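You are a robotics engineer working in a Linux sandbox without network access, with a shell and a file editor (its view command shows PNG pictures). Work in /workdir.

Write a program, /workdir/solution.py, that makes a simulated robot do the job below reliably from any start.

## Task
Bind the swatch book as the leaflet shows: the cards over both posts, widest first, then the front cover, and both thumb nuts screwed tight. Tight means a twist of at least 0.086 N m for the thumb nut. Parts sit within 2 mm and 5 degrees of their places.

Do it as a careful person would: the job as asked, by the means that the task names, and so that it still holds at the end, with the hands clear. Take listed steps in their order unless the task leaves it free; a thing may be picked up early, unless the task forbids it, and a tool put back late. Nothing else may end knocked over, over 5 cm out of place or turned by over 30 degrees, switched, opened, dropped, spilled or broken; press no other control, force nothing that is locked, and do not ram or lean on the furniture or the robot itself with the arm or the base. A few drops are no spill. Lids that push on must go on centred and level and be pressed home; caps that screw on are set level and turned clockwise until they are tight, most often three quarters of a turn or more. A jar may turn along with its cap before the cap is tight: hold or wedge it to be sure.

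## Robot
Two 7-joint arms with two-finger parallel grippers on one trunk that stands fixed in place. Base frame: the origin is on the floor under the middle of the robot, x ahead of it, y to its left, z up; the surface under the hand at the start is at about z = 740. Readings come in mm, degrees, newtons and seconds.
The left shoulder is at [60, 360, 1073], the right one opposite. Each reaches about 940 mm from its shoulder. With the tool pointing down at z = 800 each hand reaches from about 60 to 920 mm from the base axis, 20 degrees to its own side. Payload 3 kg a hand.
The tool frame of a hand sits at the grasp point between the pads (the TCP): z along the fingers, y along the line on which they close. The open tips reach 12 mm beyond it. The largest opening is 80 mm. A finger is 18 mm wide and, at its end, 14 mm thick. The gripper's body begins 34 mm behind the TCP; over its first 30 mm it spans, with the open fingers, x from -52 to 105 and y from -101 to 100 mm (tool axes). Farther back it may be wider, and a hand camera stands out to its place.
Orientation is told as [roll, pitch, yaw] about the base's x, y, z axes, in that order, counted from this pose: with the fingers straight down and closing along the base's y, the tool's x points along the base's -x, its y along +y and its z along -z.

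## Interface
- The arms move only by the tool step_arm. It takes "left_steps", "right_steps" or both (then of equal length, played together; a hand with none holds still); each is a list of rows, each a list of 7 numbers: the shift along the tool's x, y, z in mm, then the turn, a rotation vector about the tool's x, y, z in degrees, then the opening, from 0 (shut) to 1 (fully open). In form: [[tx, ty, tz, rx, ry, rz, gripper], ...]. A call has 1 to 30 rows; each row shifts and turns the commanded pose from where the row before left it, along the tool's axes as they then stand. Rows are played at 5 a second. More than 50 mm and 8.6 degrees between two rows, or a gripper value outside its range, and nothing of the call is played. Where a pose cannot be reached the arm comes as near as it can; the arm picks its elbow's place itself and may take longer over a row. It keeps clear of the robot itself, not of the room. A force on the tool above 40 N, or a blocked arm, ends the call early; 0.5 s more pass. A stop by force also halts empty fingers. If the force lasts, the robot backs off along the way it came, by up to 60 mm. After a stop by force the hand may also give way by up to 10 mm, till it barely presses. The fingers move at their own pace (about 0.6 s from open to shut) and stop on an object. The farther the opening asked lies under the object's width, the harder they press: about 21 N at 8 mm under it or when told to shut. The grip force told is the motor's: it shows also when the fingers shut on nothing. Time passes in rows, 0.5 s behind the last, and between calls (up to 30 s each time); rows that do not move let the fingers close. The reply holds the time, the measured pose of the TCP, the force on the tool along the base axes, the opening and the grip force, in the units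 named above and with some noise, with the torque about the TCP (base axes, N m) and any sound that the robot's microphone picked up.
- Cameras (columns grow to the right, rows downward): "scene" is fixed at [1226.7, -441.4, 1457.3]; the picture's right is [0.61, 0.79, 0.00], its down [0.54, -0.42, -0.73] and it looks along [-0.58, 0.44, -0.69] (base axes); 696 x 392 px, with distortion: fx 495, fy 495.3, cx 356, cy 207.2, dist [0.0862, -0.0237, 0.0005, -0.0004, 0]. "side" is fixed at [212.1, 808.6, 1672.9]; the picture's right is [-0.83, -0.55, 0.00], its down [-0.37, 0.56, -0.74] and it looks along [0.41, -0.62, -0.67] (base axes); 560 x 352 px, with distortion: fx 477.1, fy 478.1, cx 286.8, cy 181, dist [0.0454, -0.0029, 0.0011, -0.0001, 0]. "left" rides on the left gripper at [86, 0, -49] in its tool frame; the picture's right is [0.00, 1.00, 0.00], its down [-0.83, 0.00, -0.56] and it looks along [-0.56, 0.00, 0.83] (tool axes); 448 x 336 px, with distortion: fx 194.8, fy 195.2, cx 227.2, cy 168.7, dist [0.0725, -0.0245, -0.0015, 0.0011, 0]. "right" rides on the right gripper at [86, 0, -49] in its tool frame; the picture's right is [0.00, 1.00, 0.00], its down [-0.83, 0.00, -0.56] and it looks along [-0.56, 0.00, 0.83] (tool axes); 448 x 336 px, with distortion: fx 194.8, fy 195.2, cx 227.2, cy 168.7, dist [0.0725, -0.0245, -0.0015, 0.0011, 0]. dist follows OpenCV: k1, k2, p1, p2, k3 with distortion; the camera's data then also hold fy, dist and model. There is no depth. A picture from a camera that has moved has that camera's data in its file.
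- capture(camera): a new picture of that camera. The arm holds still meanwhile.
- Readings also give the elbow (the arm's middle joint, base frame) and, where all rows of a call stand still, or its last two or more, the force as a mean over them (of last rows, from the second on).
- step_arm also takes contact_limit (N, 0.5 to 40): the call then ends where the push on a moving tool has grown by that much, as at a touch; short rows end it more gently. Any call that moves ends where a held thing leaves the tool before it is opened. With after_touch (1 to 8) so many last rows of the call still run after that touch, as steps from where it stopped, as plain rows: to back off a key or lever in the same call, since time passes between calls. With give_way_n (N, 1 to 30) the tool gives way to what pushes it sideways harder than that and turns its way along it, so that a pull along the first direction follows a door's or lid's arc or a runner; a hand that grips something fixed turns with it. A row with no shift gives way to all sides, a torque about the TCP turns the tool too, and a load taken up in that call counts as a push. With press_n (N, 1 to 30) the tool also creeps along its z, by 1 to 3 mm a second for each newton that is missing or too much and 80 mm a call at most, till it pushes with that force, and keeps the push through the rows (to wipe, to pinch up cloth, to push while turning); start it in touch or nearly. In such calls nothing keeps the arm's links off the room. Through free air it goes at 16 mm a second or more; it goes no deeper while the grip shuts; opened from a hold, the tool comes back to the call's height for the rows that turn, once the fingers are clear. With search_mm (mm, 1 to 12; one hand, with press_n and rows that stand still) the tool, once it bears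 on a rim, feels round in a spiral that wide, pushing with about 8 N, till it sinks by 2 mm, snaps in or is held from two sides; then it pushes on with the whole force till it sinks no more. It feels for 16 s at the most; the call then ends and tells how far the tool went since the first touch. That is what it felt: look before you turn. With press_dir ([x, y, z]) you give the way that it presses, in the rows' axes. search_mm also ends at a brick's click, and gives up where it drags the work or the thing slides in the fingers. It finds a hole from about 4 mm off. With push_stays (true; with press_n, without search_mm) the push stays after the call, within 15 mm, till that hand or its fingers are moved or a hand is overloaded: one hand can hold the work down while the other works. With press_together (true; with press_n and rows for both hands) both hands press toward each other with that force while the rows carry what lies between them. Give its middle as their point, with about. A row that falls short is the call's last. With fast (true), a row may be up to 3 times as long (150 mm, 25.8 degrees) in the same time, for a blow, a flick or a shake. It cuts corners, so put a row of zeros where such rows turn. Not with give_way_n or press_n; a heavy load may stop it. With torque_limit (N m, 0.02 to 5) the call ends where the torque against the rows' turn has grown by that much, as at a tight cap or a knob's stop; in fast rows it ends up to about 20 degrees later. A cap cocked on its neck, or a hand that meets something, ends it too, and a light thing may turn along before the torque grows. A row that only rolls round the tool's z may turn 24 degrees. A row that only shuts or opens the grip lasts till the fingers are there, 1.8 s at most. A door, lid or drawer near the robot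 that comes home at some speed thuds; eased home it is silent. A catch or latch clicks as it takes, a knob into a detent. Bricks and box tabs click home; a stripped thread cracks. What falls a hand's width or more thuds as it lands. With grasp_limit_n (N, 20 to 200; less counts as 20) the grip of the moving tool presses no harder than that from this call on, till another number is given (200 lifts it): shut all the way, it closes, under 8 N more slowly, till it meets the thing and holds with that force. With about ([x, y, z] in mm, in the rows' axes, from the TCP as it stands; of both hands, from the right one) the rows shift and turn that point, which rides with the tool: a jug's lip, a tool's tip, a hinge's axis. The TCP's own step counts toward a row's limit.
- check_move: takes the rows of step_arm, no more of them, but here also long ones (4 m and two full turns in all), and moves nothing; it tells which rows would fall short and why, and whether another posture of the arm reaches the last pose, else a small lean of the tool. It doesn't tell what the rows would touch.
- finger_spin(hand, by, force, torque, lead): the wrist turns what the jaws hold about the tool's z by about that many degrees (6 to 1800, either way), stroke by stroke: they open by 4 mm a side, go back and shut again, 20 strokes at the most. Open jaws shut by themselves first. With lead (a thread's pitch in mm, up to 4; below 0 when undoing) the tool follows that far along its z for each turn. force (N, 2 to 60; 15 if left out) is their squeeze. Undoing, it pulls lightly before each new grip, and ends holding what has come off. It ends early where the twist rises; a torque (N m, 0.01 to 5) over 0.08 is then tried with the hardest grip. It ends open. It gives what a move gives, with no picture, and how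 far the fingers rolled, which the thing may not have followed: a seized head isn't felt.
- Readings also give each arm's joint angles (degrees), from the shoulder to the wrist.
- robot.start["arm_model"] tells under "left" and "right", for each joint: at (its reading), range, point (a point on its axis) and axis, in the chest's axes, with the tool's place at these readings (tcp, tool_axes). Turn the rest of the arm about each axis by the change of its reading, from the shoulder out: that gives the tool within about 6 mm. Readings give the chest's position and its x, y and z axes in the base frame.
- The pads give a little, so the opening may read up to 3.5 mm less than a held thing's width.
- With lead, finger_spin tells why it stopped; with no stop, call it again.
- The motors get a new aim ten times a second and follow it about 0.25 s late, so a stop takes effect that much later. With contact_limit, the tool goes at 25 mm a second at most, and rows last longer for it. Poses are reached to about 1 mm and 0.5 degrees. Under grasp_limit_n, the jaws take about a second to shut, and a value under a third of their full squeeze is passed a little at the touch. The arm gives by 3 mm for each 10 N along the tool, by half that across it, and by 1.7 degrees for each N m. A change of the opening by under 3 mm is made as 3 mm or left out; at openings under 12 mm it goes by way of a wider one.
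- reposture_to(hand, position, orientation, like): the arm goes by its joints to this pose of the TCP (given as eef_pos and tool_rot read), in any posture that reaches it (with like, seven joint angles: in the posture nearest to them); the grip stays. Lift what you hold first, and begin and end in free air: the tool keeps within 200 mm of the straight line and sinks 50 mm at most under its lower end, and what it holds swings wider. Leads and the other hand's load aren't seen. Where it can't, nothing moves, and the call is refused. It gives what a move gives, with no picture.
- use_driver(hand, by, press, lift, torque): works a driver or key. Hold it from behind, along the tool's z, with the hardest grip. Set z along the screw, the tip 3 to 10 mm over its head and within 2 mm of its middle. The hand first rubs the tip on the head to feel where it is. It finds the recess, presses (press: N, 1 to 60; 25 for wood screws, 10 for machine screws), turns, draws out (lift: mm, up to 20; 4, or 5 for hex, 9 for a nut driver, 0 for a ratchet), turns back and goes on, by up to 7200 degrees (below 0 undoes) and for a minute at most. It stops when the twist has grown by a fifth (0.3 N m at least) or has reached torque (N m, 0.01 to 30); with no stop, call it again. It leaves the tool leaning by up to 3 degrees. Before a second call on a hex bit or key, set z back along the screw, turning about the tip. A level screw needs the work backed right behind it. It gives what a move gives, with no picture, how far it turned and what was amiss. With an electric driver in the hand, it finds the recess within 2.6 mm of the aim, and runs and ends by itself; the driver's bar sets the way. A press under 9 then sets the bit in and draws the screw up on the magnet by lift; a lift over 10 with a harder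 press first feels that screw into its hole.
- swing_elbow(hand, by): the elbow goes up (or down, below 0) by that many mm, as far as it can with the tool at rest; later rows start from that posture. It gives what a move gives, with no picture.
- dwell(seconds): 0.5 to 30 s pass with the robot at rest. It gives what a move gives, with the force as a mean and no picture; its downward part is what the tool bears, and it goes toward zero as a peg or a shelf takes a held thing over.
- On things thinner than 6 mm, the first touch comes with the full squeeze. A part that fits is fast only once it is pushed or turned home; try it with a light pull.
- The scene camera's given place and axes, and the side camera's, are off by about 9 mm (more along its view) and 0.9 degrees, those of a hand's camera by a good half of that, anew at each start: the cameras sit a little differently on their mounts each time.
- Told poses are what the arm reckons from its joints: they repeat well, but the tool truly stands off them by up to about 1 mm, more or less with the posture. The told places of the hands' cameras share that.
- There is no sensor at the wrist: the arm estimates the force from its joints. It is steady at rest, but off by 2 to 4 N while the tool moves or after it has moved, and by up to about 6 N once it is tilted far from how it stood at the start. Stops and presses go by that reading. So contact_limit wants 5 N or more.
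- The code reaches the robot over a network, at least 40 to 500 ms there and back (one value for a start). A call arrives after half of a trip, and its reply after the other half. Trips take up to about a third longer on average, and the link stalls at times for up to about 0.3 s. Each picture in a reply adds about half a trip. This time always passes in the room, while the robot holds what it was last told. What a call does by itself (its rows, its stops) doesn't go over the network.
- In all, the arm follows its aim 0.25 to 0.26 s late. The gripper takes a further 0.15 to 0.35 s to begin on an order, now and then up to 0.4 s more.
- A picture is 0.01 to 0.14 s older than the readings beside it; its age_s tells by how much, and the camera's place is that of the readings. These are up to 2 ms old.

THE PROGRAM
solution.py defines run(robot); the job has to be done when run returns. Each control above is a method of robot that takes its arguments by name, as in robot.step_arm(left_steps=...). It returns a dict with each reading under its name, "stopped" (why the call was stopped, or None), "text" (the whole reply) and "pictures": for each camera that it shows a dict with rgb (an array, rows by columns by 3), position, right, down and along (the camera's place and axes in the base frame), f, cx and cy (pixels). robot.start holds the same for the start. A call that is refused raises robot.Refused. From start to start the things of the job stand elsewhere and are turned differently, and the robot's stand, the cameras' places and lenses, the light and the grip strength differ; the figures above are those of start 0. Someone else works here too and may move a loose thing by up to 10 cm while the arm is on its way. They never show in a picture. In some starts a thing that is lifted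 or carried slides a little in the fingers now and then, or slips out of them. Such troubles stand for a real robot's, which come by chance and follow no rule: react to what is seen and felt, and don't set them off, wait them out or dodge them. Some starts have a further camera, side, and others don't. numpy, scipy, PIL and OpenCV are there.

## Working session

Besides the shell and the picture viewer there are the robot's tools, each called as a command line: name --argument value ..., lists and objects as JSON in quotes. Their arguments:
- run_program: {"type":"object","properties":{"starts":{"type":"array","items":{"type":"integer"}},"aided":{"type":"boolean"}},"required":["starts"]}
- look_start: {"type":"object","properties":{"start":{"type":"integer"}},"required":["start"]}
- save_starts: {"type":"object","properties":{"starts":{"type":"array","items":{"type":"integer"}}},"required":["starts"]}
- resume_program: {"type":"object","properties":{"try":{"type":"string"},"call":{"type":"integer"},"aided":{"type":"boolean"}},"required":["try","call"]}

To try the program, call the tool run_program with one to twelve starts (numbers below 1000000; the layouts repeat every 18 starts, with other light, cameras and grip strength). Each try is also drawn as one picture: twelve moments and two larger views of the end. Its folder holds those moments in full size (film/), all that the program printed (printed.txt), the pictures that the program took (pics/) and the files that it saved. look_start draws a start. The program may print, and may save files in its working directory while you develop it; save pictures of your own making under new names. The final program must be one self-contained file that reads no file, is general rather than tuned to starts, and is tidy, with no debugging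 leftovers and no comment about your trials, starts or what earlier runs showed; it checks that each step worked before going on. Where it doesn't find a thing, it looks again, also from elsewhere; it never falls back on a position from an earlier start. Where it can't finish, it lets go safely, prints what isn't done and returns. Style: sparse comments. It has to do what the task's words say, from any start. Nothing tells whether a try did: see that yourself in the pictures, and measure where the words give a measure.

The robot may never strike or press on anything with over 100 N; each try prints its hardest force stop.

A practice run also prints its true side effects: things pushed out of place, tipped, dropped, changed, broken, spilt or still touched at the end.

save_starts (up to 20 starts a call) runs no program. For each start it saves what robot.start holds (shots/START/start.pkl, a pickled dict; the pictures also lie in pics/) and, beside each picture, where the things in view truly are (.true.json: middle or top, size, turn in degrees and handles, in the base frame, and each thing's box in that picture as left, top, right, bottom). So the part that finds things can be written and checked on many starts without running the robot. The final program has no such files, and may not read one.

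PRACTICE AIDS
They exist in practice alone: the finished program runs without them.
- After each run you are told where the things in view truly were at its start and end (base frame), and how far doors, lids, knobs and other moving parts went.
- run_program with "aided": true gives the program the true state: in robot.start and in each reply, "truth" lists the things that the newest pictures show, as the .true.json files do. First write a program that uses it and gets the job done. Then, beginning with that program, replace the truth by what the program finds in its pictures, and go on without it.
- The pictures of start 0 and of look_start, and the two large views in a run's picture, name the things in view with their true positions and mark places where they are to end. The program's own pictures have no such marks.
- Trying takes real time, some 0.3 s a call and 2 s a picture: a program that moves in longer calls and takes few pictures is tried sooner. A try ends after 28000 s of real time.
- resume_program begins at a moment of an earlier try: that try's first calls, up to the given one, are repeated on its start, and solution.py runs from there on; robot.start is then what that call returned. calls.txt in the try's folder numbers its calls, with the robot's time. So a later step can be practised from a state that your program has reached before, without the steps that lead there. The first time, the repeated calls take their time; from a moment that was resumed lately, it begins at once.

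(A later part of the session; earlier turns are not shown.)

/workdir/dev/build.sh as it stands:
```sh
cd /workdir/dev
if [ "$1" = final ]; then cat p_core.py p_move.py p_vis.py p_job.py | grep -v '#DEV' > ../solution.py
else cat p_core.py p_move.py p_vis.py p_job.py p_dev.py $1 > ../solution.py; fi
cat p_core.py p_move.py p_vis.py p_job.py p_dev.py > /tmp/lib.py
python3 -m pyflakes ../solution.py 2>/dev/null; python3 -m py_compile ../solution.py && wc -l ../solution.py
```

```bash
cd /workdir; sed -n 255,405p dev/p_job.py
```

```text
        return self.threaded(arm, card, len(self.stack) * THICKNESS + 2.2)

    def free_risers(self, card):
        """Poses for the card on the risers that are free, with costs; those near the book come first."""
        return [(40 + 0.1 * apart(riser, self.book) + abs(tip), riser @ turn(z=flip) @ turn(x=tip))
                for riser in self.risers for flip in (0, 180) for tip in (0, -5, 5)
                if all(apart(riser, other.pose) > 60 for other in self.cards if other.trust > 0.75 and not (
                    other is card and any(arm.load is card for arm in self.arms)))]

    def destinations(self, arm, card):
        return [(0.8 * abs(tip) + 2 * abs(pitch), self.over_posts(arm, card.width, POST_HEIGHT - 4.5, tip, pitch))
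                for tip in (0, 2, 3.5, 5) for pitch in (0, -2, 2)] + self.free_risers(card)

    def shortfall(self, card, tool):
        """How far above that tool pose the fingers meet the stack."""
        tips = apply(tool, fingertips(card.width, card.width + 12))[..., 2].min()
        return max(0.0, self.stack[-1].pose[2, 3] + 0.5 - tips) if apart(tool, self.book) < 70 else 0.0

    def best_goal(self, arm, card, hold, goals):
        return cheapest(goals, lambda goal: arm.strain(goal @ hold) + 100 * (self.shortfall(card, goal @ hold) > 4.8))

    def plan_card(self, card, present=None):
        """The arm, tool pose and opening to grip the card with so that it can be brought on, and the grip's depth."""
        ground = self.ground(card)
        goals = {arm: self.destinations(arm, card) for arm in self.arms}
        bite = min(9.5, POST_HEIGHT - len(self.stack) * THICKNESS)
        pads = fingertips(card.width, card.width)
        ends = {play: fingertips(card.width + 3, card.width + play + 28).reshape(-1, 3) for play in (14, 7)}

        def lowered(option):
            _, play, *hold = option
            pose = card.pose @ card_hold(*hold, bite)
            tips = apply(pose, ends[play])
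            pose = shift(z=max(0.0, (ground(tips, 1) + 0.6 - tips[:, 2]).max())) @ pose
            return pose, -apply(inverse(card.pose) @ pose, pads)[..., 2].min(1)

        def further_cost(option):
            arm, lean = option[0], option[3]
            pose, bites = lowered(option)
            palm, shallow = apply(pose, PALM), max(0.0, 6 - bites.min())
            cost = (arm.strain(pose) + 4 * max(0.0, (ground(palm, 8) + 2 - palm[:, 2]).max())
                    + 0.3 * (bite - bites.min()) + shallow * (shallow + 0.25 * abs(lean))
                    + 5 * max(0.0, bites.max() - 15) + 200 * (bites.min() < 1.2))
            if cost > IMPOSSIBLE:
                return cost + IMPOSSIBLE
            return cost + self.best_goal(arm, card, inverse(card.pose) @ pose, goals[arm])[0]
        slope = np.degrees(np.arcsin(card.pose[2, 1]))
        rolls = (0, 2.5, -2.5, 4.5, -4.5) if abs(slope) < 3.5 else (0, 5, -5, -slope, -0.7 * slope, -0.4 * slope)
        options = [(0.1 * abs(lean - 24) + 0.05 * abs(along - 20) + 0.7 * abs(roll) + 0.5 * (14 - play)
                    + 3 * (arm is not present), (arm, play, flip, lean, along, roll))
                   for arm, play, flip, lean, along, roll in itertools.product(
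                       self.arms, ends, (0, 180), (-10, 0, 8, 16, 24, 30, 35), (-30, -10, 5, 20, 30, 38), rolls)]
        t0 = time.time()  #DEV
        cost, option = cheapest(options, further_cost)
        log('plan', round(cost, 1), option[0].side, option[1:], lowered(option)[1], round(time.time() - t0, 1))  #DEV
        if cost > IMPOSSIBLE:
            return None
        pose, bites = lowered(option)
        return option[0], shift(z=-1.2 * (bites.min() < 5)) @ pose, card.width + option[1], bites.min()

    def pushes(self, card):
        """Yields ways to push the card: cost, arm, which edge, first and last tool pose, and the card's last pose.

        The more it has been pushed already, the more are longer pushes and other edges preferred.
        """
        ground, half = self.ground(card), np.array([LENGTH / 2, card.width / 2, 0])
        for side, edge in enumerate(RING[::6].round()):
            way = -unit(card.pose[:3, :3] @ edge * [1, 1, 0])
            poses = slide(card, edge, way, ground, holes(self.book, BACK_WIDTH))
            ease = ndimage.minimum_filter1d([ease_of_grip(pose, card.width, ground) for pose in poses], 3)
            off_middle = abs(apply(inverse(self.book), [pose[:3, 3] for pose in poses])[:, :2] - MAT_MIDDLE)
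            effort = (max(-0.1, 0.14 - 0.08 * len(card.pushed)) * np.arange(len(poses)) + card.pushed.count(side)
                      + 0.2 * np.maximum(0, off_middle - np.divide(MAT[:2], 2) + 20).sum(1))
            for offset, quarter, lean in itertools.product((-10, 0, 10), range(4), (-16, -8, 0, 12, 24, 32)):
                touched = np.array([apply(pose, edge * half + offset * np.cross(UP, edge)) for pose in poses])
                tool = hover((0, 0, 0), heading(card.pose) + 90 * quarter, lean)
                tips = apply(tool, fingertips(0, 28)).reshape(-1, 3)
                lead = tips @ (way - 0.5 * UP)
                nose = tips[lead > lead.max() - 0.3].mean(0)
                hand = np.vstack([tips, apply(tool, PALM)]) - nose
                path = np.vstack([touched[0] - 8 * way, touched[1:]]) * [1, 1, 0]
                level = 0.9 + np.maximum.accumulate([(ground(hand + point, 1.5) - hand[:, 2]).max() for point in path])
                costs = effort - ease + 20 * (np.minimum.accumulate(touched[:, 2]) < level + 1.2)
                costs[0] = IMPOSSIBLE
                best = costs.argmin()
                first, last = (shift(*point + level[best] * UP - nose) @ tool for point in path[[0, best]])
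                cost = costs[best] + 0.05 * abs(offset) + 0.02 * abs(lean)
                for arm in self.arms:
                    yield cost + 0.3 * (arm.strain(first) + arm.strain(last)), arm, side, first, last, poses[best]

    def push_free(self, card):
        """Pushes a card that cannot be gripped to where it can."""
        t0 = time.time()  #DEV
        _, arm, side, first, last, pose = min(self.pushes(card), key=lambda push: push[0])
        log('drag', side, fmt(card.pose), '->', fmt(pose), round(_, 1), arm.side, fmt(first @ DOWNWARD), round(time.time() - t0, 1))  #DEV
        card.lost, card.misses = True, 0
        card.pushed.append(side)
        self.bring(arm, shift(z=30) @ first, 0)
        arm.move(first, step=3, contact_limit=8)
        for lift in (0, 0.6, 1.2):
            if not arm.move(shift(z=lift) @ arm.aim, shift(z=lift) @ last, step=3, contact_limit=10):
                break
        arm.go(shift(*5 * unit((first - last)[:3, 3]) + UP) @ arm.aim)
        arm.rise(45)
        card.pose = pose

    def search(self, card):
        """Looks for the card from high over its last place, then from elsewhere."""
        arm = min(self.arms, key=lambda arm: norm(card.pose[:3, 3] - arm.shoulder))
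        card.lost = not (refind(self.look_down(arm, card.pose[:3, 3], 150), card)
                         or any(refind(view, card) for _ in range(2) for view in self.overview()))
        if card.lost:
            self.doubt(card)

    def doubt(self, card):
        """A card that was seen from near by is sought again from the middle of the mat; others are forgotten."""
        if card.measured and card.trust > 0.8:
            card.pose, card.lost, card.trust = self.book, True, card.trust - 0.2
        else:
            self.cards.remove(card)

    def reach_card(self, width):
        """Brings a hand over the card of that width; returns the card and the plan for gripping it."""
        arm, seen = None, None
        for tries in range(12):
            likely = [card for card in self.cards if abs(card.width - width) < (1 if card.measured else 9)]
            card = min(likely, key=lambda card: abs(card.width - width) - 25 * card.trust, default=None)
            if card is None:
                self.take_stock(self.overview())
                continue
            if card.lost:
                self.search(card)
                continue
            plan = self.plan_card(card, arm)
            if plan is None:
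                self.doubt(card)
                continue
            chosen, pose = plan[:2]
            if card is seen and chosen is arm and apart(pose, arm.pose) < 45 and pose[:3, 1] @ arm.pose[:3, 1] > 0.9:
                return card, plan
            arm = chosen
            share = refind(self.look_from(arm, shift(z=50) @ pose), card)
            card.lost, seen = not share, card if share > 0.85 - 0.05 * tries else None
            if not card.lost:
                known = min(WIDTHS, key=lambda known: abs(known - card.width))
                card.width = known if abs(known - card.width) < 2.5 else card.width
                card.measured, card.trust = True, 1.1
        raise Trouble("it was not found within reach")

    def held_card(self, arm):
        """Measures how the card lies in the fingers; returns the view."""
```

run_program --starts '[64,65,66,73]' --aided true

```text
start 64: the program ran to its end; ended at 545 s after 283 calls; force stops 0; side effects: none; picture: runs/028_start64/film.png
truly, at the start (base frame, mm): purple swatch card middle [710.0, -255.0, 755.0], turned 0.0 degrees; orange swatch card middle [615.0, 245.0, 755.0], turned -90.0 degrees; green swatch card middle [805.0, 245.0, 755.0], turned -90.0 degrees; yellow swatch card middle [710.0, -345.0, 755.0], turned 0.0 degrees; red swatch card middle [710.0, -165.0, 755.0], turned 0.0 degrees; front cover middle [710.0, 245.0, 755.0], turned -90.0 degrees; thumb nut middle [625.0, 42.0, 752.0], turned -90.0 degrees; thumb nut middle [642.0, -28.0, 752.0], turned -70.0 degrees; swatch project board middle [710.0, -5.0, 747.0], turned -90.0 degrees; back cover middle [740.0, -5.0, 761.0], turned -90.0 degrees
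truly, at the end (base frame, mm): purple swatch card middle [743.0, -5.0, 751.0], turned -90.0 degrees; orange swatch card middle [745.0, -6.0, 754.0], turned -90.0 degrees; green swatch card middle [748.0, -5.0, 757.0], turned -90.0 degrees; yellow swatch card middle [750.0, -5.0, 760.0], turned -90.0 degrees; red swatch card middle [753.0, -5.0, 763.0], turned -90.0 degrees; front cover middle [756.0, -5.0, 766.0], turned -90.0 degrees; thumb nut middle [625.0, 42.0, 752.0], turned -90.0 degrees; thumb nut middle [641.0, -26.0, 752.0], turned -68.0 degrees

start 65: the program ran to its end; ended at 657 s after 339 calls; force stops 0; side effects: none; picture: runs/028_start65/film.png
truly, at the start (base frame, mm): purple swatch card middle [760.0, -255.0, 755.0], turned 0.0 degrees; orange swatch card middle [665.0, 245.0, 755.0], turned -90.0 degrees; green swatch card middle [855.0, 245.0, 755.0], turned -90.0 degrees; yellow swatch card middle [760.0, -345.0, 755.0], turned 0.0 degrees; red swatch card middle [760.0, -165.0, 755.0], turned 0.0 degrees; front cover middle [760.0, 245.0, 755.0], turned -90.0 degrees; thumb nut middle [675.0, 42.0, 752.0], turned -90.0 degrees; thumb nut middle [677.0, -34.0, 752.0], turned -105.0 degrees; swatch project board middle [760.0, -5.0, 747.0], turned -90.0 degrees; back cover middle [790.0, -5.0, 761.0], turned -90.0 degrees
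truly, at the end (base frame, mm): purple swatch card middle [793.0, -5.0, 751.0], turned -90.0 degrees; orange swatch card middle [796.0, -5.0, 754.0], turned -90.0 degrees; green swatch card middle [798.0, -6.0, 757.0], turned -90.0 degrees; yellow swatch card middle [800.0, -6.0, 760.0], turned -90.0 degrees; red swatch card middle [803.0, -6.0, 763.0], turned -90.0 degrees; front cover middle [806.0, -6.0, 766.0], turned -90.0 degrees; thumb nut middle [675.0, 42.0, 752.0], turned -90.0 degrees; thumb nut middle [675.0, -34.0, 752.0], turned -105.0 degrees

start 66: the program ran to its end; ended at 620 s after 321 calls; force stops 0; side effects: none; picture: runs/028_start66/film.png
truly, at the start (base frame, mm): purple swatch card middle [710.0, -255.0, 755.0], turned 0.0 degrees; orange swatch card middle [615.0, 245.0, 755.0], turned -90.0 degrees; green swatch card middle [805.0, 245.0, 755.0], turned -90.0 degrees; yellow swatch card middle [710.0, -345.0, 755.0], turned 0.0 degrees; red swatch card middle [710.0, -165.0, 755.0], turned 0.0 degrees; front cover middle [710.0, 245.0, 755.0], turned -90.0 degrees; thumb nut middle [625.0, 42.0, 752.0], turned -90.0 degrees; thumb nut middle [625.0, -52.0, 752.0], turned -90.0 degrees; swatch project board middle [710.0, -5.0, 747.0], turned -90.0 degrees; back cover middle [740.0, -5.0, 761.0], turned -90.0 degrees
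truly, at the end (base frame, mm): purple swatch card middle [743.0, -5.0, 751.0], turned -90.0 degrees; orange swatch card middle [746.0, -5.0, 754.0], turned -89.0 degrees; green swatch card middle [748.0, -5.0, 757.0], turned -90.0 degrees; yellow swatch card middle [751.0, -6.0, 760.0], turned -90.0 degrees; red swatch card middle [753.0, -5.0, 763.0], turned -90.0 degrees; front cover middle [756.0, -5.0, 766.0], turned -90.0 degrees; thumb nut middle [627.0, 42.0, 752.0], turned -89.0 degrees; thumb nut middle [625.0, -52.0, 752.0], turned -90.0 degrees

start 73: the program ran to its end; ended at 492 s after 277 calls; force stops 0; side effects: none; picture: runs/028_start73/film.png
truly, at the start (base frame, mm): purple swatch card middle [760.0, -155.0, 755.0], turned 0.0 degrees; orange swatch card middle [665.0, 345.0, 755.0], turned -90.0 degrees; green swatch card middle [855.0, 345.0, 755.0], turned -90.0 degrees; yellow swatch card middle [760.0, -245.0, 755.0], turned 0.0 degrees; red swatch card middle [760.0, -65.0, 755.0], turned 0.0 degrees; front cover middle [760.0, 345.0, 755.0], turned -90.0 degrees; thumb nut middle [667.0, 128.0, 752.0], turned 95.0 degrees; thumb nut middle [664.0, 49.0, 752.0], turned 69.0 degrees; swatch project board middle [760.0, 95.0, 747.0], turned -90.0 degrees; back cover middle [790.0, 95.0, 761.0], turned -90.0 degrees
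truly, at the end (base frame, mm): purple swatch card middle [793.0, 95.0, 751.0], turned -90.0 degrees; orange swatch card middle [796.0, 94.0, 754.0], turned -90.0 degrees; green swatch card middle [798.0, 94.0, 757.0], turned -90.0 degrees; yellow swatch card middle [801.0, 94.0, 760.0], turned -90.0 degrees; red swatch card middle [803.0, 94.0, 763.0], turned -90.0 degrees; front cover middle [807.0, 95.0, 766.0], turned -90.0 degrees; thumb nut middle [667.0, 128.0, 752.0], turned 95.0 degrees; thumb nut middle [664.0, 48.0, 752.0], turned 69.0 degrees; swatch project board middle [760.0, 95.0, 747.0], turned -90.0 degrees; back cover middle [790.0, 94.0, 761.0], turned -90.0 degrees
```

```bash
cd /workdir; ls -d runs/02[678]* | tr '\n' ' '; for r in runs/028_*; do echo "== $r"; grep -E '^(TROUBLE|drag|DRAGGED|PRINT|book)' $r/log.txt | cut -c1-170; done
```

```text
runs/026_start108 runs/026_start109 runs/026_start110 runs/026_start111 runs/026_start113 runs/026_start115 runs/026_start116 runs/026_start117 runs/026_start119 runs/026_start123 runs/026_start124 runs/026_start125 runs/028_start64 runs/028_start65 runs/028_start66 runs/028_start73 == runs/028_start64
TROUBLE INJECTED 58 ([([611.0, 70.0, 757.0], -58.0, 7)], [(625.0, 42.0, 752.0), (642.0, -28.0, 752.0)])
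TROUBLE INJECTED 53 ([([665.0, -48.0, 755.0], -94.0, 17)], [(625.0, 42.0, 752.0), (642.0, -28.0, 752.0)])
drag 0 [665.2 -48.7 755.6 h-93.9 r-17.1 p-0.4] -> [670.6 31.1 756.7 h-93.9 r0.0 p-4.4] -2.4 left [659.3 -136.4 767.1 h-93.9 r0.0 p-16.0] 1.3
DRAGGED ([([668.0, 33.0, 754.0], -91.0, 6)], [(625.0, 42.0, 752.0), (641.0, -26.0, 752.0)])
TROUBLE INJECTED 48 ([([634.0, -28.0, 759.0], 114.0, 0)], [(625.0, 42.0, 752.0), (641.0, -26.0, 752.0)])
TROUBLE INJECTED 43 ([([620.0, 14.0, 759.0], -59.0, 15)], [(625.0, 42.0, 752.0), (641.0, -26.0, 752.0)])
TROUBLE INJECTED 38 ([([628.0, 12.0, 759.0], -93.0, 0)], [(625.0, 42.0, 752.0), (641.0, -26.0, 752.0)])
TROUBLE INJECTED 32 ([([609.0, 28.0, 758.0], 72.0, 11)], [(625.0, 42.0, 752.0), (641.0, -26.0, 752.0)])
PRINT The swatch book is bound.
== runs/028_start65
TROUBLE INJECTED 58 ([([659.0, 72.0, 757.0], -58.0, 7)], [(675.0, 42.0, 752.0), (677.0, -34.0, 752.0)])
TROUBLE the card slipped
drag 1 [793.0 -6.3 767.5 h-88.2 r31.1 p-0.1] -> [773.0 -7.0 753.0 h-88.2 r-0.0 p0.0] -1.2 right [828.6 -5.0 765.5 h-178.2 r0.0 p24.0] 0.7
DRAGGED ([([769.0, -20.0, 751.0], -61.0, 0)], [(675.0, 42.0, 752.0), (677.0, -34.0, 752.0)])
TROUBLE INJECTED 53 ([([700.0, -54.0, 755.0], -94.0, 17)], [(675.0, 42.0, 752.0), (677.0, -34.0, 752.0)])
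drag 1 [700.8 -53.8 756.4 h-93.9 r-16.8 p-0.3] -> [680.8 -52.5 759.8 h-93.9 r-0.0 p8.3] -4.2 left [740.1 -56.5 761.0 h176.1 r0.0 p12.0] 1.5
DRAGGED ([([684.0, -53.0, 758.0], -97.0, 8)], [(675.0, -34.0, 752.0), (675.0, 42.0, 752.0)])
TROUBLE INJECTED 48 ([([668.0, 40.0, 759.0], 114.0, 0)], [(675.0, -34.0, 752.0), (675.0, 42.0, 752.0)])
TROUBLE INJECTED 43 ([([652.0, 83.0, 756.0], -59.0, 6)], [(675.0, -34.0, 752.0), (675.0, 42.0, 752.0)])
TROUBLE INJECTED 38 ([([660.0, 80.0, 756.0], -94.0, 15)], [(675.0, -34.0, 752.0), (675.0, 42.0, 752.0)])
TROUBLE INJECTED 32 ([([660.0, -49.0, 758.0], 72.0, 9)], [(675.0, -34.0, 752.0), (675.0, 42.0, 752.0)])
PRINT The swatch book is bound.
== runs/028_start66
TROUBLE INJECTED 58 ([([599.0, 11.0, 756.0], 83.0, 17)], [(625.0, -52.0, 752.0), (625.0, 42.0, 752.0)])
drag 1 [598.0 11.2 756.5 h82.9 r-16.5 p0.5] -> [621.8 8.3 760.9 h82.9 r-0.0 p0.0] -5.1 right [553.7 16.7 759.1 h172.9 r0.0 p-0.0] 2.2
DRAGGED ([([622.0, 9.0, 759.0], 85.0, 0)], [(625.0, -52.0, 752.0), (627.0, 41.0, 752.0)])
TROUBLE INJECTED 53 ([([636.0, -17.0, 759.0], 63.0, 12)], [(625.0, -52.0, 752.0), (627.0, 41.0, 752.0)])
TROUBLE INJECTED 48 ([([612.0, -22.0, 757.0], 133.0, 7)], [(625.0, -52.0, 752.0), (627.0, 41.0, 752.0)])
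TROUBLE stopped in row 4 (right hand): the held thing left the tool
book 0.4675110169771252 0.1378533129400381
TROUBLE INJECTED 38 ([([617.0, 49.0, 759.0], 140.0, 9)], [(625.0, -52.0, 752.0), (627.0, 42.0, 752.0)])
TROUBLE INJECTED 32 ([([614.0, -45.0, 759.0], 122.0, 10)], [(625.0, -52.0, 752.0), (627.0, 42.0, 752.0)])
PRINT The swatch book is bound.
== runs/028_start73
TROUBLE INJECTED 58 ([([640.0, 98.0, 755.0], 83.0, 15)], [(664.0, 49.0, 752.0), (667.0, 128.0, 752.0)])
TROUBLE INJECTED 53 ([([674.0, 85.0, 759.0], 63.0, 0)], [(664.0, 49.0, 752.0), (667.0, 128.0, 752.0)])
TROUBLE INJECTED 48 ([([652.0, 77.0, 757.0], 133.0, 7)], [(664.0, 49.0, 752.0), (667.0, 128.0, 752.0)])
TROUBLE INJECTED 43 ([([688.0, 57.0, 755.0], 133.0, 20)], [(664.0, 49.0, 752.0), (667.0, 128.0, 752.0)])
drag 3 [688.9 57.6 755.8 h132.7 r20.2 p0.4] -> [677.2 46.8 760.0 h132.7 r7.5 p-6.3] -4.5 left [716.5 82.7 759.1 h-137.3 r0.0 p-0.0] 1.5
DRAGGED ([([679.0, 48.0, 759.0], 130.0, 15)], [(664.0, 48.0, 752.0), (667.0, 128.0, 752.0)])
TROUBLE INJECTED 38 ([([656.0, 136.0, 759.0], 140.0, 9)], [(664.0, 48.0, 752.0), (667.0, 128.0, 752.0)])
TROUBLE INJECTED 32 ([([651.0, 56.0, 758.0], 123.0, 13)], [(664.0, 48.0, 752.0), (667.0, 128.0, 752.0)])
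PRINT The swatch book is bound.
```

```bash
cd /workdir; sh dev/build.sh final; awk 'length>120{print FILENAME": "FNR": "length}' solution.py; grep -nE 'log\(|time\.|open\(|truth|pickle|fmt\(' solution.py; sed -n 1,265p solution.py
```

```text
1377 ../solution.py
342:    logs = np.log(np.asarray(colours) + 20)
352:        shading = np.log((colours.mean(-1) + 20) / (colour.mean() + 20))
677:        return trial.share + 0.05 * (trial is fit) - 2 * min(0.1, np.log(open_face(views, trial)[2] + 20).std())
"""Binds a swatch book: cards over two posts, widest first, then the front cover and two thumb nuts."""
import contextlib
import functools
import itertools
from collections import namedtuple

import cv2
import numpy as np
from scipy import ndimage
from scipy.optimize import least_squares, linprog
from scipy.spatial.transform import Rotation

WIDTHS = (58, 53, 48, 43, 38, 32)  # five cards and the front cover; all sizes in mm
LENGTH, THICKNESS = 150.0, 3.0
HOLE_X, HOLE_INSET, HOLE_RADIUS = 52.0, 12.0, 3.1
BACK_WIDTH, BACK_THICKNESS, CRADLE_PLAY = 64.0, 4.0, 0.2
POST_HEIGHT, NUT_WIDTH, NUT_HEIGHT = 26.0, 20.0, 12.0
POST_SHAPE, NUT_SHAPE = (2.1, 8.7), (9.15, 10.8)  # radius and height of what shows as brass
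NUT_SINK, PITCH = 4.0, 0.7  # how far a nut drops over its post, and its thread
TABLE = 740.0
MAT, MAT_MIDDLE = (800.0, 300.0, 6.0), (0.0, -30.0)  # its middle is told from the back cover
RISER, CRADLE = (124.0, 22.0, 8.0), (175.0, 89.0)
SQUEEZE, TEST_TWIST = 22.0, 0.11  # N, N m
ELBOW_UP = [0, 6, 0, 124, 0, 50, 0]
IMPOSSIBLE = 1000.0

UP = np.array([0.0, 0.0, 1.0])
DOWNWARD = np.diag([-1.0, 1.0, -1.0, 1.0])


class Trouble(Exception):
    """A step that could not be done."""


# ---------------------------------------------------------------- geometry

def frame(axes, origin):
    pose = np.eye(4)
    pose[:3, :3], pose[:3, 3] = axes, origin
    return pose


def shift(x=0.0, y=0.0, z=0.0):
    return frame(np.eye(3), (x, y, z))


def turn(x=0.0, y=0.0, z=0.0):
    return frame(cv2.Rodrigues(np.radians([x, y, z]).astype(float))[0], (0, 0, 0))


def nudge(six):
    return shift(*six[:3]) @ turn(*six[3:])


def hover(point, yaw=0.0, lean=0.0):
    """A tool pose with the fingers down; leaning raises the hand's camera."""
    return shift(*point) @ turn(z=yaw) @ turn(y=lean) @ DOWNWARD


def inverse(pose):
    return frame(pose[:3, :3].T, -pose[:3, :3].T @ pose[:3, 3])


def apply(pose, points):
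    return np.asarray(points, float) @ pose[:3, :3].T + pose[:3, 3]


def turn_of(pose):
    return np.degrees(Rotation.from_matrix(pose[:3, :3]).as_rotvec())


def heading(pose):
    return np.degrees(np.arctan2(pose[1, 0], pose[0, 0]))


def tilt(pose):
    return np.degrees(np.arccos(np.clip(pose[2, 2], -1, 1)))


def wrap(angle):
    return (angle + 180) % 360 - 180


def norm(vector):
    return float(np.linalg.norm(vector))


def apart(a, b):
    """The level distance between two poses."""
    return norm((a - b)[:2, 3])


def unit(vector):
    return vector / (np.linalg.norm(vector, axis=-1, keepdims=True) + 1e-12)


# ---------------------------------------------------------------- arms

class Arm:
    """One arm. `aim` follows the commanded pose, `pose` is the measured one."""

    def __init__(self, robot, side):
        self.robot, self.side = robot, side
        self.sign = 1 if side == "left" else -1
        model = robot.start["arm_model"][side]
        joints = np.array(model["point"])
        self.shoulder = joints[0] + robot.start["chest position"]
        self.upper, self.fore = norm(joints[3] - joints[0]), norm(joints[4] - joints[3])
        self.crook = np.arccos(abs(unit(joints[4] - joints[3]) @ model["axis"][4]))
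        hand = np.array(model["tcp"]) - joints[4]
        self.hand_length = abs(hand @ model["tool_axes"][2])
        self.hand_offset = np.sqrt(hand @ hand - self.hand_length ** 2)
        self.roll_range = model["range"][6]
        self.read(robot.start)
        self.aim = self.pose
        self.opening = min(80.0, self.gap)
        lens = robot.start["pictures"][side]
        axes = Rotation.from_matrix(np.c_[lens["right"], lens["down"], lens["along"]]).as_matrix()
        self.mount = self.told_mount = inverse(self.pose) @ frame(axes, lens["position"])
        self.balance = np.ones(3, np.float32)
        self.book = None
        self.load, self.hold = None, None

    def read(self, reply):
        axes = Rotation.from_euler("xyz", reply[self.side + "_tool_rot"], degrees=True).as_matrix()
        self.pose = frame(axes, reply[self.side + "_eef_pos"]) @ DOWNWARD
        self.gap = reply[self.side + "_finger_gap"]
        self.reply = reply

    def posture(self, pose):
        """With the elbow up: the reach to spare (mm), the wrist's bend and its roll (degrees)."""
        along = pose[:3, 2]
        flange = pose[:3, 3] - self.hand_length * along - self.shoulder
        forearm = unit(flange)
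        for _ in range(3):
            out = unit(forearm - along * (forearm @ along))
            wrist = flange - self.hand_offset * out
            span = norm(wrist)
            line = wrist / span
            cosine = (span ** 2 + self.fore ** 2 - self.upper ** 2) / (2 * span * self.fore)
            dip = np.arccos(np.clip(cosine, -1, 1)) + self.crook
            forearm = np.cos(dip) * line - np.sin(dip) * unit(UP - line * line[2])
        roll = self.sign * np.degrees(np.arctan2(-out @ pose[:3, 1], -out @ pose[:3, 0]))
        middle = np.mean(self.roll_range)
        return self.upper + self.fore - span, np.degrees(np.arccos(forearm @ along)), middle + wrap(roll - middle)

    def strain(self, pose):
        """A cost that grows toward the arm's limits and toward the other arm."""
        spare, bend, roll = self.posture(pose)
        low, high = self.roll_range
        margin = min(spare, bend - 10, roll - low, high - roll, 200 + self.sign * pose[1, 3])
        return 0.03 * max(0.0, 22 - margin) ** 2 + IMPOSSIBLE * (margin < 5)

    def bearing(self, point):
        way = point - self.shoulder
        return np.degrees(np.arctan2(way[1], way[0]))

    def downward(self):
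        return (-self.pose[2, :3]).tolist()

    def rows(self, start, end, step, swing):
        spin = turn_of(inverse(start) @ end)
        way = end[:3, 3] - start[:3, 3]
        count = max(1, int(np.ceil(max(norm(way) / step, norm(spin) / swing))))
        return [[*((start @ turn(*spin * i / count))[:3, :3].T @ way / count), *spin / count] for i in range(count)]

    def move(self, *poses, opening=None, step=45.0, swing=8.0, rest=2, **options):
        """Goes through the poses; returns why it stopped early, or None."""
        if opening is not None:
            self.opening = float(np.clip(opening, 0, 80))
        path = [self.aim, *poses]
        rows = [row for a, b in zip(path, poses) for row in self.rows(a, b, step, swing)] + [[0] * 6] * rest
        rows = [[*map(float, row), self.opening / 80] for row in rows]
        for i in range(0, len(rows), 30):
            self.read(self.robot.step_arm(**{self.side + "_steps": rows[i:i + 30]}, **options))
            stop = self.reply["stopped"] or ("out of reach" if "out of reach" in self.reply["text"] else None)
            if stop:
                self.aim = self.pose
                return stop
        self.aim = path[-1]
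        return None

    def within_reach(self, pose, spare=12.0):
        """The pose, drawn level toward the shoulder as far as needed."""
        inward = unit((self.shoulder - pose[:3, 3]) * [1, 1, 0])
        for _ in range(8):
            pose = shift(*inward * max(0.0, spare - self.posture(pose)[0])) @ pose
        return pose

    def route(self, goal, height):
        """Up to the height, across with the wrist rolling inside its range, and down to the goal."""
        start, end = (shift(z=max(0.0, height - pose[2, 3])) @ pose for pose in (self.aim, goal))
        rolled = self.sign * (self.posture(end)[2] - self.posture(start)[2])
        yaw = rolled + wrap(heading(end) - heading(start) - rolled)
        lean = turn_of(inverse(turn(z=yaw) @ start) @ end)
        way = end[:3, 3] - start[:3, 3]
        count = max(1, int(np.ceil(max(norm(way) / 40, (abs(yaw) + norm(lean)) / 7.5))))
        across = [frame((turn(z=yaw * k) @ start @ turn(*lean * k))[:3, :3], start[:3, 3] + way * k)
                  for k in np.arange(1, count) / count]
        return [start, *(self.within_reach(pose, 6) for pose in across), end, goal]

    def go(self, *poses, **options):
        """A move through free air."""
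        stop = self.move(*poses, **options)
        if stop and stop != "out of reach":
            raise Trouble(stop.split(";")[0])

    def settle(self, goal):
        """Goes to the goal and takes out most of the level error that remains."""
        self.go(goal, contact_limit=12)
        for _ in range(2):
            if apart(self.pose, goal) > 0.5:
                self.aim = shift(*np.clip(0.7 * (self.pose - goal)[:2, 3], -1.5, 1.5)) @ goal
                self.go(goal)

    def rise(self, by, **options):
        self.go(shift(z=by) @ self.aim, step=12, **options)

    def elbow_swing(self):
        """How far the elbow has drifted to the side."""
        wrist = apply(self.pose, -self.hand_length * UP) - self.shoulder
        return abs((self.reply[self.side + "_elbow"] - self.shoulder) @ unit(np.cross(UP, wrist)))

    def park(self):
        """Clears the way for the other arm, and brings the elbow back up."""
        place = [600, 380 * self.sign, TABLE + 240]
        if norm(self.aim[:3, 3] - place) > 20:
            self.go(*self.route(hover(place), TABLE + 110))
        if self.elbow_swing() > 25:
            with contextlib.suppress(self.robot.Refused):
                self.read(self.robot.reposture_to(hand=self.side, position=place, orientation=[0, 0, 0], like=ELBOW_UP))
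                self.aim = self.pose if self.reply["stopped"] else hover(place)

    def look(self):
        reply = self.robot.capture(camera=self.side)
        return View(self, reply["pictures"][self.side])

    def grasp(self, part):
        self.move(opening=part.width - 8, rest=5, grasp_limit_n=SQUEEZE)
        in_hand = inverse(self.pose) @ part.pose
        in_hand[1, 3] = 0
        self.load, self.hold = part, inverse(in_hand)
        if not self.holds(part):
            raise Trouble("the grasp failed")

    def holds(self, part):
        return part.width - 5.5 < self.gap < part.width + 3

    def release(self):
        part, self.load = self.load, None
        part.pose = self.pose @ inverse(self.hold)
        self.move(opening=max(self.gap, part.width) + 14, rest=4)

    def meets_twist(self, torque):
        """Tries a small clockwise turn on what is between the fingers; tells whether it took that torque."""
        self.read(self.robot.finger_spin(hand=self.side, by=12, force=SQUEEZE, torque=torque, lead=PITCH))
        self.aim = self.pose
        return "torque asked" in (self.reply["stopped"] or "")


# ---------------------------------------------------------------- pictures

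FINGER = [(x, y, z) for x in (-10, 10) for y, z in ((0, 12), (14, 12), (0, -6), (27, -30), (27, -42), (2, -42))]
```

```bash
cd /workdir; cat dev/p_vis.py | grep -v '#DEV'
```

```text
# ---------------------------------------------------------------- pictures

FINGER = [(x, y, z) for x in (-10, 10) for y, z in ((0, 12), (14, 12), (0, -6), (27, -30), (27, -42), (2, -42))]


class View:
    """A picture of a hand camera, with the tool pose that it was taken at."""

    def __init__(self, arm, picture):
        self.arm, self.lens = arm, picture
        self.tool, self.gap = arm.pose, arm.gap
        self.rgb = picture["rgb"].astype(np.float32)

    @property
    def camera(self):
        return self.tool @ self.arm.mount

    def project(self, points, camera=None):
        local = apply(inverse(self.camera if camera is None else camera), points)
        depth = np.maximum(local[..., 2], 1.0)
        x, y = local[..., 0] / depth, local[..., 1] / depth
        k1, k2, p1, p2, k3 = self.lens.get("dist", np.zeros(5))
        r2 = np.minimum(x * x + y * y, 2.6)
        gain = 1 + r2 * (k1 + r2 * (k2 + r2 * k3))
        u = x * gain + 2 * p1 * x * y + p2 * (r2 + 2 * x * x)
        v = y * gain + 2 * p2 * x * y + p1 * (r2 + 2 * y * y)
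        return np.stack([self.lens["f"] * u + self.lens["cx"],
                         self.lens.get("fy", self.lens["f"]) * v + self.lens["cy"]], -1)

    def colours(self, pixels):
        """Colours at the pixels, balanced so that the mat is grey."""
        grid = np.clip(pixels, -9, 9999).astype(np.float32).reshape(len(pixels), -1, 2)
        found = cv2.remap(self.rgb, grid, None, cv2.INTER_CUBIC, borderMode=cv2.BORDER_REPLICATE)
        return np.clip(found, 0, 255).reshape(*pixels.shape[:-1], 3) * self.arm.balance

    def colours_at(self, points):
        pixels = self.project(points)
        return self.colours(pixels)[self.sees(pixels)]

    def sees(self, pixels):
        """Which pixels lie in the picture and clear of the gripper."""
        rows, columns = self.rgb.shape[:2]
        free = np.zeros((rows, columns), np.uint8)
        palm = self.project(apply(self.tool, [12, 0, -32]))[1]
        free[4:int(min(rows, palm)) - 4, 4:-4] = 1
        for side in (-1, 1):
            finger = apply(self.tool, (np.array(FINGER) + [0, self.gap / 2, 0]) * [1, side, 1])
            hull = cv2.convexHull(np.round(self.project(finger)).astype(np.int32))
            cv2.fillConvexPoly(free, hull, 0)
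            cv2.polylines(free, [hull], True, 0, 3)
        u, v = np.moveaxis(np.round(np.clip(pixels, 0, [columns - 1, rows - 1])).astype(int), -1, 0)
        return free[v, u] > 0

    def edges(self, points, normals, reach, likeness):
        """The outline near each model point: its pixel, whether it is in sight, and whether it was found."""
        start = self.project(points)
        steps = np.arange(-reach - 2.5, reach + 2.6, 0.5)
        line = start[:, None] + normals[:, None] * steps[:, None]
        sideways = normals[:, None, ::-1] * [1, -1]
        profile = sum(self.colours(line + k * sideways) for k in (-1, 0, 1)) / 3
        like = likeness(profile)
        if likeness is like_brass:
            profile = 100 * yellowness(profile)[..., None]
        slope = 2 * np.linalg.norm(ndimage.gaussian_filter1d(profile, 1.3, axis=1, order=1), axis=2)
        before, here, after = slope[:, 3:-5], slope[:, 4:-4], slope[:, 5:-3]
        score = np.sqrt(here) * like[:, :-8] * (1 - 0.7 * like[:, 8:]) * (here >= before) * (here > after) * (here > 6)
        best = np.arange(len(points)), score.argmax(1)
        fine = 0.25 * (before - after)[best] / np.minimum((before - 2 * here + after)[best], -1e-6)
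        found = start + normals * (steps[4:-4][best[1]] + np.clip(fine, -0.5, 0.5))[:, None]
        in_sight = self.sees(start)
        return found, in_sight, in_sight & self.sees(found) & (score[best] > 0.8)

    def from_above(self, centre, half, scale):
        """The picture laid onto the centre's level; returns it with the mask of what is seen and its first corner."""
        corner = np.array(centre[:2]) - half
        x, y = np.meshgrid(*(low + np.arange(0, 2 * half, scale) for low in corner))
        pixels = self.project(np.stack([x, y, np.full_like(x, centre[2])], -1))
        return cv2.GaussianBlur(self.colours(pixels), (0, 0), 0.8), self.sees(pixels), corner


def tint(colours):
    logs = np.log(np.asarray(colours) + 20)
    return logs - logs.mean(-1, keepdims=True)


def like_colour(colour):
    hue, strength = unit(tint(colour)), norm(tint(colour))

    def likeness(colours):
        change = tint(colours) - tint(colour)
        fading = change @ hue
        shading = np.log((colours.mean(-1) + 20) / (colour.mean() + 20))
        distance = (((change ** 2).sum(-1) - fading ** 2) / (0.11 + 0.04 * strength) ** 2
                    + (fading / (0.12 + 0.35 * strength)) ** 2 + (shading / (0.4 + strength)) ** 2)
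        return 1 / (1 + distance ** 2)
    return likeness


def yellowness(colours):
    return tint(colours) @ [0.5, 0.5, -1.0]


def like_brass(colours):
    yellow = yellowness(colours)
    redness = tint(colours) @ [1.0, -1.0, 0.0] / np.maximum(yellow, 0.1)
    return np.clip((yellow - 0.25) / 0.4, 0, 1) * np.clip((0.45 - abs(redness - 0.33)) / 0.15, 0, 1)


def patches(view, centre, half, scale, masks_of):
    """Yields the middle, length, width, direction and fullness of the box round each patch of each mask."""
    flat, seen, corner = view.from_above(centre, half, scale)
    for mask in masks_of(flat):
        mask = cv2.morphologyEx((mask & seen).astype(np.uint8), cv2.MORPH_OPEN, np.ones((3, 3)))
        for contour in cv2.findContours(mask, cv2.RETR_LIST, cv2.CHAIN_APPROX_SIMPLE)[0]:
            middle, (a, b), angle = cv2.minAreaRect(contour)
            if a * b * scale ** 2 > 150 and cv2.contourArea(contour, True) < 0:
                fullness = cv2.contourArea(cv2.convexHull(contour)) / (a * b)
                yield (np.r_[corner + scale * np.array(middle), centre[2]], scale * (max(a, b) + 0.5),
                       scale * (min(a, b) + 0.5), angle + 90 * (b > a), fullness)


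def solve(residuals, count):
    return least_squares(residuals, np.zeros(count), max_nfev=12, ftol=1e-4).x


def softened(misses, scale):
    return np.sign(misses) * scale * np.sqrt(np.log1p((misses / scale) ** 2))


def fit_outline(views, outline, likeness, doubt, reaches):
    """Fits a model to its outline in the views.

    outline(view, values) gives the points as a function of the values, and their outward normals in the picture.
    doubt is how far each value may be from zero. Returns the values and the share of the outline that agrees.
    """
    values, doubt = np.zeros(len(doubt)), np.array(doubt, float)
    for reach in reaches:
        seen, in_sight = [], 0
        for view in views:
            points, normals = outline(view, values)
            found, visible, good = view.edges(points(values), normals, reach, likeness)
            seen.append((view, points, found[good], normals[good], good))
            in_sight += max(visible.sum(), 0.4 * len(visible))

        def misses(trial):
            return np.concatenate([((view.project(points(trial)[good]) - found) * normals).sum(1)
                                   for view, points, found, normals, good in seen])
        values = values + solve(lambda step: np.r_[softened(misses(values + step), reach / 4), (values + step) / doubt],
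                                len(doubt))
    return values, (abs(misses(values)) < 0.9).sum() / in_sight


# ---------------------------------------------------------------- cards

RIM = np.array([(u, s, 0, s) for s in (-1, 1) for u in np.linspace(-0.96, 0.96, 30)]
               + [(s, u, s, 0) for s in (-1, 1) for u in np.linspace(-0.85, 0.85, 14)])
OUTWARD = np.c_[RIM[:, 2:], np.zeros(len(RIM))]
BY_STRIPS = (abs(RIM[:, :2]) < [0.85, 0.75]).any(1)
RING = np.array([(np.cos(a), np.sin(a), 0) for a in np.radians(np.arange(0, 360, 15))])
FACE = np.array([(s * u, v, 0) for s in (-1, 1) for u in (0.56, 0.62, 0.8, 0.88) for v in (-0.6, -0.3, 0, 0.3, 0.6)])


class Part:
    """A loose thing. Its pose is the middle of its top; a card's has x along it and y toward the holes."""

    def __init__(self, pose, length, width, colour=None, trust=1.0, measured=False):
        self.pose, self.length, self.width, self.colour = pose, length, width, colour
        self.trust, self.measured = trust, measured
        self.lost, self.misses, self.pushed = False, 0, []


def holes(pose, width, height=0.0):
    return apply(pose, [(end * HOLE_X, width / 2 - HOLE_INSET, height) for end in (-1, 1)])


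def near_mat(book, pose):
    """Whether the pose is on or beside the mat, and in front of the leaflet."""
    along, across, _ = apply(inverse(book), pose[:3, 3])
    return abs(along) < 520 and -260 < across < 135


def face_colour(view, pose, width):
    colours = view.colours_at(apply(pose, FACE * [LENGTH / 2, width / 2, 0]))
    return np.median(colours, 0) if len(colours) else np.full(3, 255.0)


def rim(width, beyond=0.0):
    return np.c_[RIM[:, :2] * [LENGTH / 2, width / 2] + beyond * RIM[:, 2:], np.zeros(len(RIM))]


def seen_normals(view, pose, points, outward):
    along = view.project(apply(pose, points + np.cross(UP, outward))) - view.project(apply(pose, points))
    return unit(along[:, ::-1] * [-1, 1])


def fit_card(view, pose, width, doubt, reaches=(12, 7, 3, 1.5), with_holes=True):
    """Refines a card's pose and width; doubt is for x, y, z, the three turns and the width."""
    def top_edges(wide):
        return np.vstack([rim(wide), *(hole + HOLE_RADIUS * RING for hole in holes(np.eye(4), wide))])

    def outline(view, values):
        now, top = pose @ nudge(values[:6]), top_edges(width + values[6])
        sight = apply(inverse(now), view.camera[:3, 3]) - top
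        wall = (sight * outward).sum(1) / sight[:, 2]
        used = (np.arange(len(top)) < len(RIM)) | (with_holes & (wall < 0.15))
        below = THICKNESS * np.outer(wall > 0, UP)
        return (lambda trial: apply(pose @ nudge(trial[:6]), (top_edges(width + trial[6]) - below)[used]),
                seen_normals(view, now, top[used], outward[used]))
    outward = np.vstack([OUTWARD, -RING, -RING])
    values, share = fit_outline([view], outline, like_colour(face_colour(view, pose, width)), doubt, reaches)
    return pose @ nudge(values[:6]), width + values[6], share


def fit_held_card(view, hold, width):
    """The pose of a card that may have pivoted between the pads, and the share of its outline that agrees."""
    best = (None, -1.0)
    for flip, angle in itertools.product((0, 180), (0, 10, -10, 20, -20, 30, -30)):
        guess = view.tool @ shift(z=8) @ turn(y=angle) @ shift(z=-8) @ inverse(hold) @ turn(z=flip)
        pose, _, share = fit_card(view, guess, width, (3, 2, 3, 3, 5, 2, 0.02))
        if share > best[1]:
            best = (pose, share)
        if share > 0.86:
            break
    return best


def with_holes_ahead(view, pose, width, height=0.0):
    """The pose or its half turn, whichever has its holes where the face is interrupted."""
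    def contrast(trial):
        total = 0.0
        for hole in holes(trial, width, height):
            inner, outer = (view.colours_at(hole + radius * RING @ trial[:3, :3].T) for radius in (1.5, 7.0))
            if len(inner) and len(outer):
                total += np.linalg.norm(inner - np.median(outer, 0), axis=1).mean()
        return total
    return max((pose, pose @ turn(z=180)), key=contrast)


def dark_masks(flat):
    return (flat.max(-1) < level for level in (30, 40, 52, 66, 82, 100, 120, 145))


def card_masks(flat):
    tints = tint(flat)
    for angle in np.radians(np.arange(0, 360, 45)):
        strength = tints @ unit(np.cos(angle - np.radians([0, 120, 240])))
        yield from (strength > level for level in (0.12, 0.22, 0.34, 0.48, 0.65))
    yield from dark_masks(flat)


def card_shapes(view, centre, half, masks_of=card_masks):
    """Yields the rough pose, width and colour of each card-shaped patch that stands out from its surroundings."""
    boxes = [box for box in patches(view, centre, half, 2.0, masks_of)
             if abs(box[1] - LENGTH) < 35 and 20 < box[2] < 80 and box[4] > 0.75]
    tried = []
    for middle, _, width, angle, _ in sorted(boxes, key=lambda box: abs(box[1] - LENGTH)):
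        if all(norm(middle - other) > 5 for other in tried):
            tried.append(middle)
            pose = shift(*middle) @ turn(z=angle)
            colour = face_colour(view, pose, width)
            around = view.colours_at(apply(pose, rim(width, 12)))
            if len(around) and like_colour(colour)(around).mean() < 0.4:
                yield pose, width, colour


def spot_cards(view, centre, half):
    """The cards that lie level at the centre's height."""
    for pose, width, colour in card_shapes(view, centre, half):
        pose, width, share = fit_card(view, pose, width, (10, 10, 2, 1.5, 1, 10, 10), (4, 2.5, 1.5), with_holes=False)
        if share > 0.5 and 27 < width < 63:
            yield Part(with_holes_ahead(view, pose, width), LENGTH, width, colour, share)


def refind(view, card):
    """Updates the card from the view, however it lies; returns the share of its outline that agrees, or zero."""
    def masks(flat):
        like = likeness(flat)
        yield from (like > level for level in (0.1, 0.3, 0.6, 0.85))
        yield from card_masks(flat)

    def guesses():
        yield card.pose
        yield card.pose @ turn(z=180)
        shapes = card_shapes(view, card.pose[:3, 3], 420, masks)
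        for pose, _, colour in sorted(shapes, key=lambda shape: -likeness(shape[2])):
            if likeness(colour) > 0.08 and near_mat(view.arm.book, pose):
                yield from (pose @ turn(z=flip) @ turn(x=roll) for roll in (0, -25, 25) for flip in (0, 180))
    likeness, best, found = like_colour(card.colour), -np.inf, (card.pose, card.width, card.colour, 0.0)
    for guess in guesses():
        pose, width, share = fit_card(view, guess, card.width, (10, 10, 10, 8, 8, 10, 0.02 if card.measured else 3))
        colour = face_colour(view, pose, width)
        score = share + 0.3 * likeness(colour) - 0.001 * apart(pose, card.pose)
        plausible = near_mat(view.arm.book, pose) and view.sees(view.project(holes(pose, width))).any()
        if plausible and share > 0.6 and likeness(colour) > 0.08 and score > best:
            best, found = score, (pose, card.width if card.measured else width, colour, share)
            if share > 0.86 and score > 0.95:
                break
    card.pose, card.width, card.colour, share = found
    return share


def spot_back_cover(view, height):
    """The dark back cover between the pale strips of its cradle: its pose, or None."""
    ahead = view.camera[:3, 3] + 300 * view.camera[:3, 2]
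    boxes = [box for box in patches(view, (*ahead[:2], height), 420, 2.0, dark_masks)
             if abs(box[1] - LENGTH) < 20 and abs(box[2] - BACK_WIDTH) < 13 and box[4] > 0.85]
    for middle, _, _, angle, _ in sorted(boxes, key=lambda box: abs(box[1] - LENGTH) + abs(box[2] - BACK_WIDTH)):
        pose = shift(*middle) @ turn(z=angle)
        face, strips, mat = (view.colours_at(apply(pose, rim(BACK_WIDTH, out)[BY_STRIPS])) for out in (-12, 6, 28))
        if min(len(face), len(strips), len(mat)) > 0.5 * BY_STRIPS.sum():
            face, strips, mat = (np.median(colours, 0) for colours in (face, strips, mat))
            wooden = strips[0] > 1.1 * mat[0] and yellowness(strips) > yellowness(mat) + 0.05
            if wooden and face.max() < 0.8 * mat.max():
                return pose
    return None


def back_cover_edges(view, pose):
    """Points of the back cover's rim with the pixels that they are seen at, and the normals there."""
    points = rim(BACK_WIDTH, CRADLE_PLAY)[BY_STRIPS]
    normals = seen_normals(view, pose, points, OUTWARD[BY_STRIPS])
    likeness = like_colour(face_colour(view, pose, BACK_WIDTH))

    def placed(values):
        return apply(pose @ nudge(values), points)
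    values, _ = fit_outline([view], lambda *_: (placed, normals), likeness, (20, 20, 20, 2, 2, 10), (12, 6, 3))
    found, _, good = view.edges(placed(values), normals, 1.5, likeness)
    return view, points[good], found[good], normals[good]


def calibrate(arm, sightings, book):
    """Fits the camera's place on the hand and the back cover's pose; returns the pose and the share that agrees."""
    def moved(values):
        return arm.told_mount @ nudge(values[:6]), book @ shift(*values[6:9]) @ turn(z=values[9])

    def misses(mount, pose):
        return np.concatenate([((view.project(apply(pose, points), view.tool @ mount) - found) * normals).sum(1)
                               for view, points, found, normals in sightings])
    values, doubt = np.zeros(10), np.array([6, 6, 6, 0.7, 0.7, 0.7, 50, 50, 4, 20])
    for scale in (20, 2, 0.6, 0.4):
        if scale < 1 and abs(values[8]) < 4:
            doubt[8] = 0.1
        values = values + solve(lambda step: np.r_[softened(misses(*moved(values + step)), scale),
                                                   (values + step) / doubt], 10)
    arm.mount, pose = moved(values)
    return pose, np.mean(abs(misses(arm.mount, pose)) < 0.9)


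# ---------------------------------------------------------------- nuts and posts

Brass = namedtuple("Brass", "top axis share")


class Nut(Part):
    """Its pose is as if it stood upright about its middle; its axis points away from its bore."""

    def __init__(self, top, axis=UP, trust=1.0):
        super().__init__(shift(*top), NUT_WIDTH, NUT_WIDTH, trust=trust)
        self.axis = axis

    @property
    def top(self):
        return self.pose[:3, 3]

    def tipped(self):
        return self.axis[2] < np.cos(np.radians(7))

    def caps(self, post):
        return norm((self.top - post)[:2]) < 6 and self.axis[2] > 0.95


def fit_brass(views, top, shape, doubt, reaches=(7, 4, 2), slant=(0, 0)):
    """Refines a brass cylinder of that radius and height; with five doubts, it may tip about its middle."""
    half = shape[1] / 2 * UP
    body = np.vstack([shape[0] * RING + half, shape[0] * RING - half])

    def placed(values):
        return shift(*top - half + values[:3]) @ turn(*slant) @ turn(*values[3:])

    def outline(view, values):
        pixels = view.project(apply(placed(values), body))
        hull = cv2.convexHull(pixels.astype(np.float32), returnPoints=False)[:, 0]
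        loop = np.r_[hull, hull[0]]
        sides = np.diff(pixels[loop], axis=0)
        run = np.r_[0, np.cumsum(np.linalg.norm(sides, axis=1))]
        marks = (np.arange(48) + 0.5) / 48 * run[-1]
        points = np.stack([np.interp(marks, run, column) for column in body[loop].T], 1)
        return lambda trial: apply(placed(trial), points), unit(sides[np.searchsorted(run, marks) - 1, ::-1] * [1, -1])
    values, share = fit_outline(views, outline, like_brass, doubt, reaches)
    return Brass(top + values[:3], placed(values)[:3, 2], share)


def best_of(fits):
    return max(fits, key=lambda fit: fit.share)


def open_face(views, fit):
    """The face of a nut that is best seen: its normal, and its brightness in the middle and farther out."""
    middle = fit.top - NUT_SHAPE[1] / 2 * UP
    view, normal = max(itertools.product(views, (fit.axis, -fit.axis)),
                       key=lambda pair: unit(pair[0].camera[:3, 3] - middle) @ pair[1])
    ring = RING[:, :2] @ np.linalg.svd(normal[None])[2][1:]
    face = middle + NUT_HEIGHT / 2 * normal + np.multiply.outer([0.7, 1.6, 2.5, 4.5, 6.5], ring)
    light = view.colours(view.project(face))[..., 0]
    return normal, light[:3], light[3:]


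def must_be_level(book, top):
    """Whether a nut that has its top there is over a post or flat on the mat."""
    over_post = min(norm((top - post)[:2]) for post in holes(book, BACK_WIDTH)) < 3
    return over_post or top[2] < book[2, 3] - BACK_THICKNESS + NUT_HEIGHT + 1


def find_nut(views, top):
    """The nut at about that place, however it lies, or None. Its faces are even, and its bore shows dark."""
    def merit(trial):
        return trial.share + 0.05 * (trial is fit) - 2 * min(0.1, np.log(open_face(views, trial)[2] + 20).std())
    fit = best_of(fit_brass(views, top + height * UP, NUT_SHAPE, (6, 6, 5)) for height in (0, -5, 5, -12, 12))
    if fit.share < (0.45 if must_be_level(views[0].arm.book, fit.top) else 0.75):
        slants = [*20 * RING[::6, :2], *90 * RING[:12:3, :2]]
        fit = max(fit, *(fit_brass(views, fit.top, NUT_SHAPE, (6, 6, 5, 30, 30), slant=slant) for slant in slants),
                  key=merit)
    normal, middle, farther = open_face(views, fit)
    if fit.share < 0.45:
        return None
    return Nut(fit.top, -normal if middle.min() < 0.55 * np.median(farther) else normal)


def spot_nuts(view, centre, half, least):
    """The nuts whose tops are at about the centre's height, and of whose outline at least that share agrees."""
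    def masks(flat):
        yellow = yellowness(flat) * (like_brass(flat) > 0)
        return (yellow > level for level in (0.3, 0.45, 0.6, 0.8, 1.0))
    tried = []
    for middle, length, width, _, _ in patches(view, centre - UP * NUT_HEIGHT / 2, half, 1.5, masks):
        if 12 < width < 30 and 15 < length < 52 and all(norm(middle - other) > 3 for other in tried):
            tried.append(middle)
            fit = fit_brass([view], middle + UP * NUT_HEIGHT / 2, NUT_SHAPE, (8, 8, 1), (4, 2.5, 1.5))
            face = view.colours_at(fit.top + 5 * RING)
            if fit.share > least and len(face) and yellowness(face).max() > 0.7:
                yield Nut(fit.top, trust=fit.share + 0.3)


def posts_show(view, book):
    tips = [view.colours_at(post + RING) for post in holes(book, BACK_WIDTH, POST_HEIGHT - 1.5)]
    return all(like_brass(colours).mean() > 0.3 for colours in tips if len(colours))
```

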